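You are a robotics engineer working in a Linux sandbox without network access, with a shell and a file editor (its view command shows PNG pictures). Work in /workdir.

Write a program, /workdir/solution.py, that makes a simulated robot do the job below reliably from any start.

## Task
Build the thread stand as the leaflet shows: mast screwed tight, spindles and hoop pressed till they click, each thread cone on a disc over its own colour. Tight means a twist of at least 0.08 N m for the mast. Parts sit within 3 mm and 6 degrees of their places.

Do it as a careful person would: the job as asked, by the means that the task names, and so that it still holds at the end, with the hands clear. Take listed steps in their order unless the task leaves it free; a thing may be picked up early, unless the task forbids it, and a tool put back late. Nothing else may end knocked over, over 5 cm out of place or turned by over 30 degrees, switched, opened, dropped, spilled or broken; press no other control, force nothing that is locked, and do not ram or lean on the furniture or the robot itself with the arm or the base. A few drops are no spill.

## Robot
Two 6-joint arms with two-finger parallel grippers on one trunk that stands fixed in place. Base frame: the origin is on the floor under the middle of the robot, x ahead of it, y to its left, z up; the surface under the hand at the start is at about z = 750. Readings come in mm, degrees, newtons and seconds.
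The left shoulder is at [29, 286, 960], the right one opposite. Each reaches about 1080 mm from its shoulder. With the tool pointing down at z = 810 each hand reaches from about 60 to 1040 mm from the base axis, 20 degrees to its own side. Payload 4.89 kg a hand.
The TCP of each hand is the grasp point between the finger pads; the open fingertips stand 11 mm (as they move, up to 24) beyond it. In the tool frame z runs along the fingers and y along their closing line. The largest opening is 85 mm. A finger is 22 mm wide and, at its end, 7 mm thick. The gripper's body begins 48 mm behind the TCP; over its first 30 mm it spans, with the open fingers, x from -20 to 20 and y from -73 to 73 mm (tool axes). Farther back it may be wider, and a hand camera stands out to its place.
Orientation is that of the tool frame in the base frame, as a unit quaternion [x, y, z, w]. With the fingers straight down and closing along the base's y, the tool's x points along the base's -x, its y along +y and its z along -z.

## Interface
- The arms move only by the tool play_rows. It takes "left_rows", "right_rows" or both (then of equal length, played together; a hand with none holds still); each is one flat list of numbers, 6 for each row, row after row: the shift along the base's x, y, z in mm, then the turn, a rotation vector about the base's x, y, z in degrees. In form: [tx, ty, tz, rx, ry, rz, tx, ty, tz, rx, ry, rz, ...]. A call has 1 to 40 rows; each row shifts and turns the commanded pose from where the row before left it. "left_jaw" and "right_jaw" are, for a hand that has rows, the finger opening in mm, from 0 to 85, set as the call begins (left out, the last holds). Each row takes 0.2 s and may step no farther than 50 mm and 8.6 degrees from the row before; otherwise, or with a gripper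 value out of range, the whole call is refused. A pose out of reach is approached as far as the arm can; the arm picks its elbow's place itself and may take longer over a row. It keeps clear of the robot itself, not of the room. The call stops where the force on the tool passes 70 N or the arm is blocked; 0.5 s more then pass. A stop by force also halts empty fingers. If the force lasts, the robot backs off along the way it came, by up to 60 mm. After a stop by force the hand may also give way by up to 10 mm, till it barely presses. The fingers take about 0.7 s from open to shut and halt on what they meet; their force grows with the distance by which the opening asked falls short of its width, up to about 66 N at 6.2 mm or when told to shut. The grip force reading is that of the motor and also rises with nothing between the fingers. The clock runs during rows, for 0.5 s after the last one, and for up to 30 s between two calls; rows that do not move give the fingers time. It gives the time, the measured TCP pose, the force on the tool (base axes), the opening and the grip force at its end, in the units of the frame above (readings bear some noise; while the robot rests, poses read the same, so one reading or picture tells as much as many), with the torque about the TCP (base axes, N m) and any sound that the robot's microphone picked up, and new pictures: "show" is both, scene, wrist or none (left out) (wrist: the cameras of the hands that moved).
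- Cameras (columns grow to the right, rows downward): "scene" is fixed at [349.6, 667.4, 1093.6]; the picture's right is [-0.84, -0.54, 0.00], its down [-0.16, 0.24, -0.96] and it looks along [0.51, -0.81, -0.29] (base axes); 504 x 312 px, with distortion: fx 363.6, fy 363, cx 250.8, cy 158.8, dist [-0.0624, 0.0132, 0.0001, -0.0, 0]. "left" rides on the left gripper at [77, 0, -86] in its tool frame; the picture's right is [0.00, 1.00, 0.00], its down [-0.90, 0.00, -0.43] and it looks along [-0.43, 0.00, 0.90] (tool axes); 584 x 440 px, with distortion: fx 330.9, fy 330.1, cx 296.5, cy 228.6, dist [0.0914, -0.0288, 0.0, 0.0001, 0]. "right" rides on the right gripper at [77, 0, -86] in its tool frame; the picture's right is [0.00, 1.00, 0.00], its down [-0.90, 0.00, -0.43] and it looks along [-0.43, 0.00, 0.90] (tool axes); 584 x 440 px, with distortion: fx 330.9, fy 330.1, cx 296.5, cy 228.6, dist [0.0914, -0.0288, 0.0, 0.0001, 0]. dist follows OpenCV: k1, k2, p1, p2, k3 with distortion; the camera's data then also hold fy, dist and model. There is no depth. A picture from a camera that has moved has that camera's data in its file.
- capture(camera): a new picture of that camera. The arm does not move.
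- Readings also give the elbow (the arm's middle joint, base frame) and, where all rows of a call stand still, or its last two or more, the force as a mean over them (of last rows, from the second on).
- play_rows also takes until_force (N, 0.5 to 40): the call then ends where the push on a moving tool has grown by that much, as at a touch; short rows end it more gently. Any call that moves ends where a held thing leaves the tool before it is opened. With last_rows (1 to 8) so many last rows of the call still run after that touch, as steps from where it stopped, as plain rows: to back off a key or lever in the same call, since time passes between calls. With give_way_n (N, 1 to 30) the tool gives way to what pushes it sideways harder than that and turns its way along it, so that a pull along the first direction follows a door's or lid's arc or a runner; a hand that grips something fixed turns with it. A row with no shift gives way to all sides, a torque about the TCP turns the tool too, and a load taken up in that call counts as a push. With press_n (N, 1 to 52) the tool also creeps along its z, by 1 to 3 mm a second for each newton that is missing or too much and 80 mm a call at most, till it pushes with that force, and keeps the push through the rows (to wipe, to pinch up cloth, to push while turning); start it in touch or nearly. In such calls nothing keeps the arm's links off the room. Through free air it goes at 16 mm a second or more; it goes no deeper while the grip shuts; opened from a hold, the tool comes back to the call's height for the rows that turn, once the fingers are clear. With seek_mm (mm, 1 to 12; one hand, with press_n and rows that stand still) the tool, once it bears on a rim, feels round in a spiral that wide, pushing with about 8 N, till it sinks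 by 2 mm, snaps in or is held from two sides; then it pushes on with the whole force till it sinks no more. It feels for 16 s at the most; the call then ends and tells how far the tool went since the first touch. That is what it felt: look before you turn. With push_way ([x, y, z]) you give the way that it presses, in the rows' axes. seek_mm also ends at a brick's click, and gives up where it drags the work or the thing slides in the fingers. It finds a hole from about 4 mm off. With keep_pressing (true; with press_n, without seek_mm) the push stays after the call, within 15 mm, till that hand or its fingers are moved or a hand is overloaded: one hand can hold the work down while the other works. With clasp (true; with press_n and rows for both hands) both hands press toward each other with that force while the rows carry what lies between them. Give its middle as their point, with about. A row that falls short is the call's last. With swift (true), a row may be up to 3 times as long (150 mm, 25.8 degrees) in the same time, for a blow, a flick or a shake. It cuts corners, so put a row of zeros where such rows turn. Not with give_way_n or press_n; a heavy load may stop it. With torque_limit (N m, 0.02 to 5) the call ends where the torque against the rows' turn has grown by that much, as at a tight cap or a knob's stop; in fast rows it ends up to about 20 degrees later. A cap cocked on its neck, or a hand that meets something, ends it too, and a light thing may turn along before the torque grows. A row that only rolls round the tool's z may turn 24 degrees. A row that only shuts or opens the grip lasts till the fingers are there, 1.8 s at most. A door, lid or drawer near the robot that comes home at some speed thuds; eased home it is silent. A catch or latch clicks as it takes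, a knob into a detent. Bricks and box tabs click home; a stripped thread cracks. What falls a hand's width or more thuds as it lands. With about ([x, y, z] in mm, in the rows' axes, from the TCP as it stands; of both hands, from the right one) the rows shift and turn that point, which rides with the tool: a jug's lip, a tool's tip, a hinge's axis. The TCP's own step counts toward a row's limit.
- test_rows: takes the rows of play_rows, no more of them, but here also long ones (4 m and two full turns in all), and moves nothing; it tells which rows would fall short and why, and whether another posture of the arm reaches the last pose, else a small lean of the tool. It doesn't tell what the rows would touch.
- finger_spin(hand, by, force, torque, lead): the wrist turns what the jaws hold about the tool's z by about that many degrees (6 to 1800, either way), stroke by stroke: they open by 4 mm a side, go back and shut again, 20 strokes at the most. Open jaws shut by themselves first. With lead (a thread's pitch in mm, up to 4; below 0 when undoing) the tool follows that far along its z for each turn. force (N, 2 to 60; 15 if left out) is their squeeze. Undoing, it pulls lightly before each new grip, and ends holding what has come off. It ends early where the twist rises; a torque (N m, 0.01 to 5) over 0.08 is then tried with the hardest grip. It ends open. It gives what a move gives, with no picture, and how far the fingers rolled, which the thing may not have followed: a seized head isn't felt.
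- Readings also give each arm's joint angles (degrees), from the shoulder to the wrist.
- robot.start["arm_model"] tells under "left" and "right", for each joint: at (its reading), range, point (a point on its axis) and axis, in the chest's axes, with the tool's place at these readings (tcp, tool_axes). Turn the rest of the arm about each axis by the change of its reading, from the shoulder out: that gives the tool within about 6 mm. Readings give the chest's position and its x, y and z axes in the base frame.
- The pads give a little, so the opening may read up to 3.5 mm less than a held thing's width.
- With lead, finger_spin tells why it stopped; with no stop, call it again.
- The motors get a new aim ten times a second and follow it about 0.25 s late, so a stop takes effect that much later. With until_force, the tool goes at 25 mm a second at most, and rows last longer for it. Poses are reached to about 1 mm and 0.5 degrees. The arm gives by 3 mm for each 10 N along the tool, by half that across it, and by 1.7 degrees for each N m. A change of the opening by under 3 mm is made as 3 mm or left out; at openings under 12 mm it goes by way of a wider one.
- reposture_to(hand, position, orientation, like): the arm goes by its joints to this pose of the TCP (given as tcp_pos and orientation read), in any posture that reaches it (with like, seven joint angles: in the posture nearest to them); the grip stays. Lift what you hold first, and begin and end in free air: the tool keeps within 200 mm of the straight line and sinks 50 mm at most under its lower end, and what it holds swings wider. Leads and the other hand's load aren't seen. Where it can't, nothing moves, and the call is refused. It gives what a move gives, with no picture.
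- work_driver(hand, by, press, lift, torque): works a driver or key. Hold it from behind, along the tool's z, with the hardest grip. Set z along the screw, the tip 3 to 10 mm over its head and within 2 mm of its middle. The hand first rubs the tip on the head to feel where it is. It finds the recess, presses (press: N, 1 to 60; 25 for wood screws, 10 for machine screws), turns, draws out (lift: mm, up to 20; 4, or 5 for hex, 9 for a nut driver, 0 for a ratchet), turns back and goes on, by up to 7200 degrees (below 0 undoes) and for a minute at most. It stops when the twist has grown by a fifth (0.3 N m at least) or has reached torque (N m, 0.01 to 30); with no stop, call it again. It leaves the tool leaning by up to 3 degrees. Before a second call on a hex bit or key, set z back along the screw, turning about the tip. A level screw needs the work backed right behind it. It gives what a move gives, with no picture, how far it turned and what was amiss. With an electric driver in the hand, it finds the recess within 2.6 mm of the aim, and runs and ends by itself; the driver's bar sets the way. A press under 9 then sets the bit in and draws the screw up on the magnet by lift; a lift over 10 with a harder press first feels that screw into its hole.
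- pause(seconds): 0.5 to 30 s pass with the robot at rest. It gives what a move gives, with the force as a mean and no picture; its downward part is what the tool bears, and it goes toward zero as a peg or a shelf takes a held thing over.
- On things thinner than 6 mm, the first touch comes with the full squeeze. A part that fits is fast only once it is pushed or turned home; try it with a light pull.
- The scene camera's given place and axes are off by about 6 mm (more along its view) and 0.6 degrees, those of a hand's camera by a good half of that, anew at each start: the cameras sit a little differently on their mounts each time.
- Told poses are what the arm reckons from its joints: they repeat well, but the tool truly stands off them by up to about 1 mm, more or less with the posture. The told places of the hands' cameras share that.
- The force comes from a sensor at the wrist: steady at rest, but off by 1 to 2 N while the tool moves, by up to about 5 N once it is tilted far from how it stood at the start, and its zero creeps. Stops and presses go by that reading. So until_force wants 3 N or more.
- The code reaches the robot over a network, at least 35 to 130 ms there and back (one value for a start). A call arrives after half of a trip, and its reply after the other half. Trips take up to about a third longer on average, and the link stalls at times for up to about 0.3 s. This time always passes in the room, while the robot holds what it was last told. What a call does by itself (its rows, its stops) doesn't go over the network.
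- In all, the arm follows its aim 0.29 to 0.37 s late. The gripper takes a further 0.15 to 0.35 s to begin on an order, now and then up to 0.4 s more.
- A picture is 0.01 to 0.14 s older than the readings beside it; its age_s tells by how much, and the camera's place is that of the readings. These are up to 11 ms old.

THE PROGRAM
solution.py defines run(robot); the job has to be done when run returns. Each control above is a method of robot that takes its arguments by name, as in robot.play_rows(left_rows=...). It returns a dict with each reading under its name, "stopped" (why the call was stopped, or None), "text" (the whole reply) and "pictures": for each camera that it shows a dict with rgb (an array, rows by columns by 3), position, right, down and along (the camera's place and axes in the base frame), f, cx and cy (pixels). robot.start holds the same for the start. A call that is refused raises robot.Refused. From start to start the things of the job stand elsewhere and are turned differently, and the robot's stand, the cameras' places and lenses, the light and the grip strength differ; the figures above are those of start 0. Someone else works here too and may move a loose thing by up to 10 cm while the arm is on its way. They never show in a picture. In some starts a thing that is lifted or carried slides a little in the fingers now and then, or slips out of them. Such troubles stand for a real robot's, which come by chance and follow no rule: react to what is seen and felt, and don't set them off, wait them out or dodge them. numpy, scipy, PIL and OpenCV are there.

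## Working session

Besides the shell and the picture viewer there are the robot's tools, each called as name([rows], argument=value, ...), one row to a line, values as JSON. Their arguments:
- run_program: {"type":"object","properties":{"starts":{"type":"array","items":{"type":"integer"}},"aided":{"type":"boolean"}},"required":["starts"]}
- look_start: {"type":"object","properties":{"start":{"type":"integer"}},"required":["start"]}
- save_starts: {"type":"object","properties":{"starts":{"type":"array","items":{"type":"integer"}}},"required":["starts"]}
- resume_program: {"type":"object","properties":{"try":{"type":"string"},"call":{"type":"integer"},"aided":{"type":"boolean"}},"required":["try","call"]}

Start 0 reads:
clock: 0.0
left_tcp_pos: [533.1, 173.6, 1063.4]
left_orientation: [0.0, 1.0, 0.0, 0.0]
left_ft_force: [0.0, 0.0, 0.0]
left_moment: [0.0, 0.0, 0.0]
left_grip_width: 85.3
left_finger_force: 0.0
left_joint angles: [13.0, 4.4, 0.0, 97.2, 101.5, 90.0, 12.9]
left_elbow: [90.0, 406.2, 1383.9]
right_tcp_pos: [713.5, -284.2, 1013.8]
right_orientation: [0.001, 1.0, 0.0, 0.0]
right_ft_force: [0.0, 0.0, 0.0]
right_moment: [0.0, 0.0, 0.0]
right_grip_width: 85.3
right_finger_force: 0.1
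right_joint angles: [0.2, 24.0, 0.0, 79.6, 103.6, 90.0, 0.3]
right_elbow: [233.1, -412.1, 1348.0]
chest position: [-0.1, 0.1, 959.9]
chest axes: [[1.0, -0.0002, 0.0], [0.0002, 1.0, 0.0], [0.0, 0.0, 1.0]]
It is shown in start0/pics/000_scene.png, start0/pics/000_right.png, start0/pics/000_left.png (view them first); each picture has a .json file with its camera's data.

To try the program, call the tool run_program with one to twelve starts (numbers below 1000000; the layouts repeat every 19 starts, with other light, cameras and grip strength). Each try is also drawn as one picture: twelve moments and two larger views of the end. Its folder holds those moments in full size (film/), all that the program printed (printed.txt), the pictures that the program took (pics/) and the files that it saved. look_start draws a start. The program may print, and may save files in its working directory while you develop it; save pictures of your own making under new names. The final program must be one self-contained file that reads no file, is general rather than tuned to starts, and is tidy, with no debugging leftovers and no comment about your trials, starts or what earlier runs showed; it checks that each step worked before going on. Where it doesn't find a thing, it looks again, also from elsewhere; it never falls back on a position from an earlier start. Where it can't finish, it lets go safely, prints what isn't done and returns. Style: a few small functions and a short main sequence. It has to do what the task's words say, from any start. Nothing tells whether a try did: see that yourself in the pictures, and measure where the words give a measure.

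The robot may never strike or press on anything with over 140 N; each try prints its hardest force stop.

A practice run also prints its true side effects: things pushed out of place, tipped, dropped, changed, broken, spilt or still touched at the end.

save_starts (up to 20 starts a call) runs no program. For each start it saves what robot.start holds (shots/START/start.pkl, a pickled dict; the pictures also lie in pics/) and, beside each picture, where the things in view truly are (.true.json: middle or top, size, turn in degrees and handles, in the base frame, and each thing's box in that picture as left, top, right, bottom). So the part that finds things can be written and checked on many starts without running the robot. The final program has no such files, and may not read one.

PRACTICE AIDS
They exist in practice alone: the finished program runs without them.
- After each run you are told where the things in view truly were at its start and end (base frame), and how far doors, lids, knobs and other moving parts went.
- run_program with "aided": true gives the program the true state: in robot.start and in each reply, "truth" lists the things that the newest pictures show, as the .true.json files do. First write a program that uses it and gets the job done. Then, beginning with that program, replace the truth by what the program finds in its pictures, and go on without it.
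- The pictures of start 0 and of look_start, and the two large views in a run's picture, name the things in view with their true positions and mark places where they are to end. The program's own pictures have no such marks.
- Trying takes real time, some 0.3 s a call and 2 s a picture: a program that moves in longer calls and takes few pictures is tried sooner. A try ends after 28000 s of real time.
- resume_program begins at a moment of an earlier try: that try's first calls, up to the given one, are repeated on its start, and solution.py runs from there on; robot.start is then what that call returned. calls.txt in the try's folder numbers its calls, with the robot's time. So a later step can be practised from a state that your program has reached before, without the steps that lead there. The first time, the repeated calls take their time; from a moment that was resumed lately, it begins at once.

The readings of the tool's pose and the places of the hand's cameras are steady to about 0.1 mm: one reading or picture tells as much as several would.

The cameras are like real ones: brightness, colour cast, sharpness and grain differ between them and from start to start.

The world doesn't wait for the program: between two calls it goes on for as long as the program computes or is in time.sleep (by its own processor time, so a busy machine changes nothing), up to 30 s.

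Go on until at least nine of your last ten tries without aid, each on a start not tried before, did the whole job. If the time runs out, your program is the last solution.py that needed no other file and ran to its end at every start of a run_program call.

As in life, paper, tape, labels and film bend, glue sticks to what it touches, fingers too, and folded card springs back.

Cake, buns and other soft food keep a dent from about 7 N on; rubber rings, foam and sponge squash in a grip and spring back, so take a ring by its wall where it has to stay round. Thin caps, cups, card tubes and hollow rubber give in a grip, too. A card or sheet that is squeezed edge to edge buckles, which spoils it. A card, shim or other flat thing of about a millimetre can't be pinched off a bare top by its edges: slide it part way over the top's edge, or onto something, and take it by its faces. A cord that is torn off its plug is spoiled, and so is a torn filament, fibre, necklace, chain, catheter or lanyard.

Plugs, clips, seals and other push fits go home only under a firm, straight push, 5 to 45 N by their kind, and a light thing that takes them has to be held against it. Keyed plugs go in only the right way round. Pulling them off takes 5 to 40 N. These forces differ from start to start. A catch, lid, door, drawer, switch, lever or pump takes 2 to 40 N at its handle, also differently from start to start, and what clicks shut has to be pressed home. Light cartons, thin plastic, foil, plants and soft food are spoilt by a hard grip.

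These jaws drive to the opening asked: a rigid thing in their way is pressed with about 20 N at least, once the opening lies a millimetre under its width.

```bash
cd /workdir; ls -laR . | head -50; cat start0/pics/*.json; nproc; free -g
```

```text
.:
total 16
drwxr-xr-x  4 agent agent 4096 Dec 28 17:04 .
drwxr-xr-x 22 root  root  4096 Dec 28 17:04 ..
drwxr-xr-x  2 agent agent 4096 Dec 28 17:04 pics
drwxr-xr-x  3 agent agent 4096 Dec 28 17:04 start0

./pics:
total 8
drwxr-xr-x 2 agent agent 4096 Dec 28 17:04 .
drwxr-xr-x 4 agent agent 4096 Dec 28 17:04 ..

./start0:
total 12
drwxr-xr-x 3 agent agent 4096 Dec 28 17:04 .
drwxr-xr-x 4 agent agent 4096 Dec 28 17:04 ..
drwxr-xr-x 2 agent agent 4096 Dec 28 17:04 pics

./start0/pics:
total 972
drwxr-xr-x 2 agent agent   4096 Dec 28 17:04 .
drwxr-xr-x 3 agent agent   4096 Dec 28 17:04 ..
-rw-r--r-- 1 agent agent    268 Jan  1  1970 000_left.json
-rw-r--r-- 1 agent agent 378998 Jan  1  1970 000_left.png
-rw-r--r-- 1 agent agent    270 Jan  1  1970 000_right.json
-rw-r--r-- 1 agent agent 336799 Jan  1  1970 000_right.png
-rw-r--r-- 1 agent agent    272 Jan  1  1970 000_scene.json
-rw-r--r-- 1 agent agent 252920 Jan  1  1970 000_scene.png
{"position": [455.7, 173.4, 1149.7], "right": [0.0013, 1.0, 0.0007], "down": [0.9027, -0.0015, 0.4303], "along": [0.4303, 0.0001, -0.9027], "f": 330.9, "cx": 296.5, "cy": 228.6, "fy": 330.1, "dist": [0.0914, -0.0288, 0.0, 0.0001, 0], "model": "radial", "age_s": 0.083}{"position": [637.6, -284.3, 1100.0], "right": [0.0025, 1.0, 0.0002], "down": [0.9027, -0.0023, 0.4304], "along": [0.4304, -0.0009, -0.9027], "f": 330.9, "cx": 296.5, "cy": 228.6, "fy": 330.1, "dist": [0.0914, -0.0288, 0.0, 0.0001, 0], "model": "radial", "age_s": 0.075}{"position": [349.6, 667.4, 1093.6], "right": [-0.8439, -0.5364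, 0.0], "down": [-0.1551, 0.244, -0.9573], "along": [0.5135, -0.8079, -0.2891], "f": 363.6, "cx": 250.8, "cy": 158.8, "fy": 363.0, "dist": [-0.0624, 0.0132, 0.0001, -0.0, 0], "model": "radial", "age_s": 0.076}2
               total        used        free      shared  buff/cache   available
Mem:               3           0           3           0           0           3
Swap:              0           0           0
```

View /workdir/start0/pics/000_scene.png

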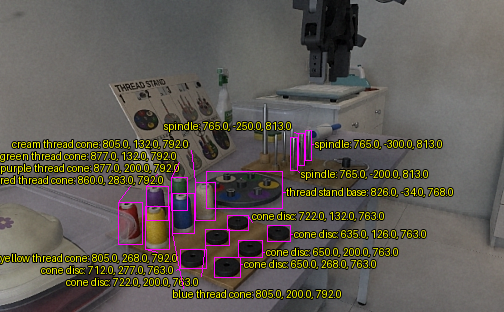

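View /workdir/start0/pics/000_right.png

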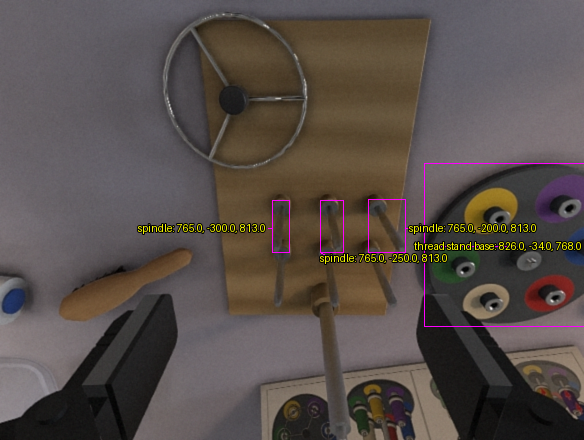

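View /workdir/start0/pics/000_left.png

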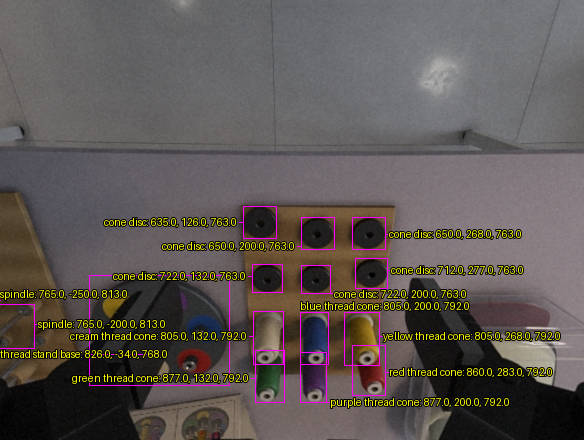

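save_starts(starts=[0,1,2,3,4,5,6,7,8,9,10,11,12,13,14,15,16,17,18])

```text
shots/0: start.pkl, pics/000_scene.true.json, pics/000_right.true.json, pics/000_left.true.json
shots/1: start.pkl, pics/000_scene.true.json, pics/000_right.true.json, pics/000_left.true.json
shots/2: start.pkl, pics/000_scene.true.json, pics/000_right.true.json, pics/000_left.true.json
shots/3: start.pkl, pics/000_scene.true.json, pics/000_right.true.json, pics/000_left.true.json
shots/4: start.pkl, pics/000_scene.true.json, pics/000_right.true.json, pics/000_left.true.json
shots/5: start.pkl, pics/000_scene.true.json, pics/000_right.true.json, pics/000_left.true.json
shots/6: start.pkl, pics/000_scene.true.json, pics/000_right.true.json, pics/000_left.true.json
shots/7: start.pkl, pics/000_scene.true.json, pics/000_right.true.json, pics/000_left.true.json
shots/8: start.pkl, pics/000_scene.true.json, pics/000_right.true.json, pics/000_left.true.json
shots/9: start.pkl, pics/000_scene.true.json, pics/000_right.true.json, pics/000_left.true.json
shots/10: start.pkl, pics/000_scene.true.json, pics/000_right.true.json, pics/000_left.true.json
shots/11: start.pkl, pics/000_scene.true.json, pics/000_right.true.json, pics/000_left.true.json
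shots/12: start.pkl, pics/000_scene.true.json, pics/000_right.true.json, pics/000_left.true.json
shots/13: start.pkl, pics/000_scene.true.json, pics/000_right.true.json, pics/000_left.true.json
shots/14: start.pkl, pics/000_scene.true.json, pics/000_right.true.json, pics/000_left.true.json
shots/15: start.pkl, pics/000_scene.true.json, pics/000_right.true.json, pics/000_left.true.json
shots/16: start.pkl, pics/000_scene.true.json, pics/000_right.true.json, pics/000_left.true.json
shots/17: start.pkl, pics/000_scene.true.json, pics/000_right.true.json, pics/000_left.true.json
shots/18: start.pkl, pics/000_scene.true.json, pics/000_right.true.json, pics/000_left.true.json
```

look_start(start=1)

```text
clock: 0.0
left_tcp_pos: [568.5, 373.3, 1055.9]
left_orientation: [0.0, 1.0, 0.0, 0.0]
left_ft_force: [0.0, 0.0, 0.0]
left_moment: [0.0, 0.0, 0.0]
left_grip_width: 85.3
left_finger_force: 0.0
left_joint angles: [-10.0, 1.4, 0.0, 101.4, 102.8, 90.0, -10.0]
left_elbow: [71.9, 415.0, 1385.1]
right_tcp_pos: [538.1, -157.7, 998.3]
right_orientation: [0.0, 1.0, 0.0, 0.001]
right_ft_force: [0.0, 0.0, 0.0]
right_moment: [0.0, 0.0, 0.0]
right_grip_width: 85.3
right_finger_force: 0.1
right_joint angles: [14.5, 8.4, 0.0, 102.5, 111.0, 90.0, 14.5]
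right_elbow: [118.9, -397.9, 1379.7]
chest position: [0.0, -0.1, 960.0]
chest axes: [[1.0, -0.0002, 0.0], [0.0002, 1.0, 0.0], [0.0, 0.0, 1.0]]
pictures: runs/002_start1/pics/000_scene.png, runs/002_start1/pics/000_right.png, runs/002_start1/pics/000_left.png
```

```bash
cd /workdir; ls -R shots/0 runs; cat shots/0/pics/000_scene.true.json; echo; cat shots/0/pics/000_right.true.json; echo; python3 -c "
import pickle
d=pickle.load(open('shots/0/start.pkl','rb'))
for k,v in d.items():
    if k=='pictures':
        for c,p in v.items(): print(c,{a:(b if a!='rgb' else b.shape) for a,b in p.items()})
    else: print(k,':',v)
"; python3 --version; python3 -c "import cv2,scipy,numpy;print(cv2.__version__,scipy.__version__,numpy.__version__)"; pip list 2>/dev/null
```

```text
runs:
002_start1

runs/002_start1:
pics

runs/002_start1/pics:
000_left.json
000_left.png
000_right.json
000_right.png
000_scene.json
000_scene.png

shots/0:
pics
start.pkl

shots/0/pics:
000_left.json
000_left.png
000_left.true.json
000_right.json
000_right.png
000_right.true.json
000_scene.json
000_scene.png
000_scene.true.json
{"time_s": 0.0, "things": [{"name": "thread stand base", "centre": [826.0, -34.0, 768.0], "size": [200.0, 200.0, 36.0], "yaw": -79.0, "tilt": 0, "foot_top_z": [750.0, 786.0], "box": [206, 171, 282, 208]}, {"name": "cone disc", "centre": [650.0, 268.0, 763.0], "size": [42.0, 42.0, 10.0], "yaw": -90.0, "tilt": 0, "foot_top_z": [758.0, 768.0], "box": [214, 257, 240, 277]}, {"name": "purple thread cone", "centre": [877.0, 200.0, 792.0], "size": [42.0, 40.0, 69.0], "yaw": -90.0, "tilt": 0, "foot_top_z": [758.0, 827.0], "box": [146, 186, 168, 220]}, {"name": "cone disc", "centre": [650.0, 200.0, 763.0], "size": [42.0, 42.0, 10.0], "yaw": -90.0, "tilt": 0, "foot_top_z": [758.0, 768.0], "box":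 [238, 240, 262, 257]}, {"name": "yellow thread cone", "centre": [805.0, 268.0, 792.0], "size": [42.0, 40.0, 69.0], "yaw": -90.0, "tilt": 0, "foot_top_z": [758.0, 827.0], "box": [145, 206, 169, 249]}, {"name": "cone disc", "centre": [635.0, 126.0, 763.0], "size": [42.0, 42.0, 10.0], "yaw": 176.0, "tilt": 0, "foot_top_z": [758.0, 768.0], "box": [267, 225, 290, 241]}, {"name": "green thread cone", "centre": [877.0, 132.0, 792.0], "size": [42.0, 40.0, 69.0], "yaw": -90.0, "tilt": 0, "foot_top_z": [758.0, 827.0], "box": [171, 177, 187, 210]}, {"name": "cone disc", "centre": [712.0, 277.0, 763.0], "size": [42.0, 42.0, 10.0], "yaw": -155.0, "tilt": 0, "foot_top_z": [758.0, 768.0], "box": [180, 249, 206, 268]}, {"name": "cream thread cone", "centre": [805.0, 132.0, 792.0], "size": [42.0, 40.0, 69.0], "yaw": -90.0, "tilt": 0, "foot_top_z": [758.0, 827.0], "box": [195, 182, 215, 220]}, {"name": "cone disc", "centre": [722.0, 200.0, 763.0], "size": [42.0, 42.0, 10.0], "yaw": -90.0, "tilt": 0, "foot_top_z": [758.0, 768.0], "box": [205, 229, 229, 245]}, {"name": "red thread cone", "centre": [860.0, 283.0, 792.0], "size": [42.0, 40.0, 69.0], "yaw": 86.0, "tilt": 0, "foot_top_z": [758.0, 827.0], "box": [118, 202, 142, 244]}, {"name": "cone disc", "centre": [722.0, 132.0, 763.0], "size": [42.0, 42.0, 10.0], "yaw": -90.0, "tilt": 0, "foot_top_z": [758.0, 768.0], "box": [227, 215, 248, 230]}, {"name": "blue thread cone", "centre": [805.0, 200.0, 792.0], "size": [42.0, 40.0, 69.0], "yaw": -90.0, "tilt": 0, "foot_top_z": [758.0, 827.0], "box": [172, 193, 194, 233]}, {"name": "spindle", "centre": [765.0, -200.0, 813.0], "size": [18.0, 18.0, 102.0], "yaw": -90.0, "tilt": 0, "foot_top_z": [762.0, 864.0], "box": [290, 137, 297, 170]}, {"name": "spindle", "centre": [765.0, -250.0, 813.0], "size":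 [18.0, 18.0, 102.0], "yaw": -90.0, "tilt": 0, "foot_top_z": [762.0, 864.0], "box": [298, 133, 304, 165]}, {"name": "spindle", "centre": [765.0, -300.0, 813.0], "size": [18.0, 18.0, 102.0], "yaw": -90.0, "tilt": 0, "foot_top_z": [762.0, 864.0], "box": [305, 130, 311, 160]}]}
{"time_s": 0.0, "things": [{"name": "thread stand base", "centre": [826.0, -34.0, 768.0], "size": [200.0, 200.0, 36.0], "yaw": -79.0, "tilt": 0, "foot_top_z": [750.0, 786.0], "box": [424, 163, 606, 326]}, {"name": "cone disc", "centre": [650.0, 268.0, 763.0], "size": [42.0, 42.0, 10.0], "yaw": -90.0, "tilt": 0, "foot_top_z": [758.0, 768.0]}, {"name": "purple thread cone", "centre": [877.0, 200.0, 792.0], "size": [42.0, 40.0, 69.0], "yaw": -90.0, "tilt": 0, "foot_top_z": [758.0, 827.0]}, {"name": "cone disc", "centre": [650.0, 200.0, 763.0], "size": [42.0, 42.0, 10.0], "yaw": -90.0, "tilt": 0, "foot_top_z": [758.0, 768.0]}, {"name": "yellow thread cone", "centre": [805.0, 268.0, 792.0], "size": [42.0, 40.0, 69.0], "yaw": -90.0, "tilt": 0, "foot_top_z": [758.0, 827.0]}, {"name": "cone disc", "centre": [635.0, 126.0, 763.0], "size": [42.0, 42.0, 10.0], "yaw": 176.0, "tilt": 0, "foot_top_z": [758.0, 768.0]}, {"name": "green thread cone", "centre": [877.0, 132.0, 792.0], "size": [42.0, 40.0, 69.0], "yaw": -90.0, "tilt": 0, "foot_top_z": [758.0, 827.0]}, {"name": "cone disc", "centre": [712.0, 277.0, 763.0], "size": [42.0, 42.0, 10.0], "yaw": -155.0, "tilt": 0, "foot_top_z": [758.0, 768.0]}, {"name": "cream thread cone", "centre": [805.0, 132.0, 792.0], "size": [42.0, 40.0, 69.0], "yaw": -90.0, "tilt": 0, "foot_top_z": [758.0, 827.0]}, {"name": "cone disc", "centre": [722.0, 200.0, 763.0], "size": [42.0, 42.0, 10.0], "yaw": -90.0, "tilt": 0, "foot_top_z": [758.0, 768.0]}, {"name": "red thread cone", "centre":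 [860.0, 283.0, 792.0], "size": [42.0, 40.0, 69.0], "yaw": 86.0, "tilt": 0, "foot_top_z": [758.0, 827.0]}, {"name": "cone disc", "centre": [722.0, 132.0, 763.0], "size": [42.0, 42.0, 10.0], "yaw": -90.0, "tilt": 0, "foot_top_z": [758.0, 768.0]}, {"name": "blue thread cone", "centre": [805.0, 200.0, 792.0], "size": [42.0, 40.0, 69.0], "yaw": -90.0, "tilt": 0, "foot_top_z": [758.0, 827.0]}, {"name": "spindle", "centre": [765.0, -200.0, 813.0], "size": [18.0, 18.0, 102.0], "yaw": -90.0, "tilt": 0, "foot_top_z": [762.0, 864.0], "box": [368, 199, 405, 252]}, {"name": "spindle", "centre": [765.0, -250.0, 813.0], "size": [18.0, 18.0, 102.0], "yaw": -90.0, "tilt": 0, "foot_top_z": [762.0, 864.0], "box": [320, 200, 343, 252]}, {"name": "spindle", "centre": [765.0, -300.0, 813.0], "size": [18.0, 18.0, 102.0], "yaw": -90.0, "tilt": 0, "foot_top_z": [762.0, 864.0], "box": [272, 200, 289, 252]}]}
stopped : None
text : clock: 0.0
left_tcp_pos: [533.1, 173.6, 1063.4]
left_orientation: [0.0, 1.0, 0.0, 0.0]
left_ft_force: [0.0, 0.0, 0.0]
left_moment: [0.0, 0.0, 0.0]
left_grip_width: 85.3
left_finger_force: 0.0
left_joint angles: [13.0, 4.4, 0.0, 97.2, 101.5, 90.0, 12.9]
left_elbow: [90.0, 406.2, 1383.9]
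right_tcp_pos: [713.5, -284.2, 1013.8]
right_orientation: [0.001, 1.0, 0.0, 0.0]
right_ft_force: [0.0, 0.0, 0.0]
right_moment: [0.0, 0.0, 0.0]
right_grip_width: 85.3
right_finger_force: 0.1
right_joint angles: [0.2, 24.0, 0.0, 79.6, 103.6, 90.0, 0.3]
right_elbow: [233.1, -412.1, 1348.0]
chest position: [-0.1, 0.1, 959.9]
chest axes: [[1.0, -0.0002, 0.0], [0.0002, 1.0, 0.0], [0.0, 0.0, 1.0]]
clock : 0.0
left_tcp_pos : [533.1, 173.6, 1063.4]
left_orientation : [0.0, 1.0, 0.0, 0.0]
left_ft_force : [0.0, 0.0, 0.0]
left_moment : [0.0, 0.0, 0.0]
left_grip_width : 85.3
left_finger_force : 0.0
left_joint angles : [13.0, 4.4, 0.0, 97.2, 101.5, 90.0, 12.9]
left_elbow : [90.0, 406.2, 1383.9]
right_tcp_pos : [713.5, -284.2, 1013.8]
right_orientation : [0.001, 1.0, 0.0, 0.0]
right_ft_force : [0.0, 0.0, 0.0]
right_moment : [0.0, 0.0, 0.0]
right_grip_width : 85.3
right_finger_force : 0.1
right_joint angles : [0.2, 24.0, 0.0, 79.6, 103.6, 90.0, 0.3]
right_elbow : [233.1, -412.1, 1348.0]
chest position : [-0.1, 0.1, 959.9]
chest axes : [[1.0, -0.0002, 0.0], [0.0002, 1.0, 0.0], [0.0, 0.0, 1.0]]
scene {'position': array([ 349.6,  667.4, 1093.6]), 'right': array([-0.8439, -0.5364,  0.    ]), 'down': array([-0.1551,  0.244 , -0.9573]), 'along': array([ 0.5135, -0.8079, -0.2891]), 'f': 363.6, 'cx': 250.8, 'cy': 158.8, 'fy': 363.0, 'dist': array([-0.0624,  0.0132,  0.0001, -0.    ,  0.    ]), 'model': 'radial', 'age_s': 0.076, 'rgb': (312, 504, 3)}
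right {'position': array([ 637.6, -284.3, 1100. ]), 'right': array([2.5e-03, 1.0e+00, 2.0e-04]), 'down': array([ 0.9027, -0.0023,  0.4304]), 'along': array([ 4.304e-01, -9.000e-04, -9.027e-01]), 'f': 330.9, 'cx': 296.5, 'cy': 228.6, 'fy': 330.1, 'dist': array([ 0.0914, -0.0288,  0.    ,  0.0001,  0.    ]), 'model': 'radial', 'age_s': 0.075, 'rgb': (440, 584, 3)}
left {'position': array([ 455.7,  173.4, 1149.7]), 'right': array([1.3e-03, 1.0e+00, 7.0e-04]), 'down': array([ 0.9027, -0.0015,  0.4303]), 'along': array([ 4.303e-01,  1.000e-04, -9.027e-01]), 'f': 330.9, 'cx': 296.5, 'cy': 228.6, 'fy': 330.1, 'dist': array([ 0.0914, -0.0288,  0.    ,  0.0001,  0.    ]), 'model': 'radial', 'age_s': 0.083, 'rgb': (440, 584, 3)}
arm_model : {'left': {'at': [12.97, 4.35, 0.0, 97.18, 101.49, 90.03, 12.95], 'range': [[-170.0, 170.0], [-95.0, 112.0], [0.0, 0.0], [2.0, 164.0], [-66.0, 273.0], [-170.0, 170.0], [-175.0, 175.0]], 'point': [[60.0, 420.0, 0.0], [29.0, 285.5, 0.0], [29.0, 285.5, 0.0], [89.9, 405.9, 423.8], [464.1, 319.7, 345.4], [435.6, 196.0, 345.4], [533.0, 173.6, 245.4]], 'axis': [[0.0, 0.0, -1.0], [0.2245, 0.9745, 0.0], [0.0, 0.0, 0.0], [0.2245, 0.9745, 0.0], [-0.2245, -0.9745, 0.0], [0.9745, -0.2245, -0.0006], [0.0005, -0.0006, 1.0]], 'slides': [False, False, False, False, False, False, False], 'tcp': [533.0, 173.7, 103.3], 'tool_axes': [[-1.0, 0.0004, 0.0005], [0.0004, 1.0, 0.0006], [-0.0005, 0.0006, -1.0]]}, 'right': {'at': [0.18, 24.05, 0.0, 79.57, 103.6, 90.0, 0.27], 'range': [[-170.0, 170.0], [-95.0, 112.0], [0.0, 0.0], [2.0, 164.0], [-66.0, 273.0], [-170.0, 170.0], [-175.0, 175.0]], 'point': [[60.0, -420.0, 0.0], [59.6, -282.0, 0.0], [59.6, -282.0, 0.0], [233.2, -412.5, 388.1], [614.2, -411.3, 295.8], [613.7, -284.3, 295.8], [713.7, -283.9, 195.8]], 'axis': [[0.0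, 0.0, 1.0], [-0.0032, 1.0, 0.0], [0.0, 0.0, 0.0], [-0.0032, 1.0, 0.0], [0.0032, -1.0, 0.0], [-1.0, -0.0032, 0.0004], [-0.0004, 0.0001, -1.0]], 'slides': [False, False, False, False, False, False, False], 'tcp': [713.7, -283.9, 53.7], 'tool_axes': [[-1.0, 0.0015, 0.0004], [0.0015, 1.0, 0.0001], [-0.0004, 0.0001, -1.0]]}}
Python 3.13.15
4.12.0 1.16.1 2.3.5
```

```bash
cd /workdir; mkdir -p tmp; python3 -c "
import cv2,numpy as np
for cam in ['scene','left','right']:
    for g,rng in enumerate([range(0,9),range(9,19)]):
        ims=[cv2.imread(f'shots/{s}/pics/000_{cam}.png') for s in rng]
        for im,s in zip(ims,rng): cv2.putText(im,str(s),(5,25),0,0.8,(0,255,255),2)
        while len(ims)%3: ims.append(np.zeros_like(ims[0]))
        cv2.imwrite(f'tmp/all_{cam}_{g}.png',np.vstack([np.hstack(ims[i:i+3]) for i in range(0,len(ims),3)]))
im=cv2.imread('shots/0/pics/000_scene.png')
cv2.imwrite('tmp/s0.png',cv2.resize(im[60:300,90:360],None,fx=5,fy=5,interpolation=cv2.INTER_CUBIC))
"

```

```text
(no output)
```

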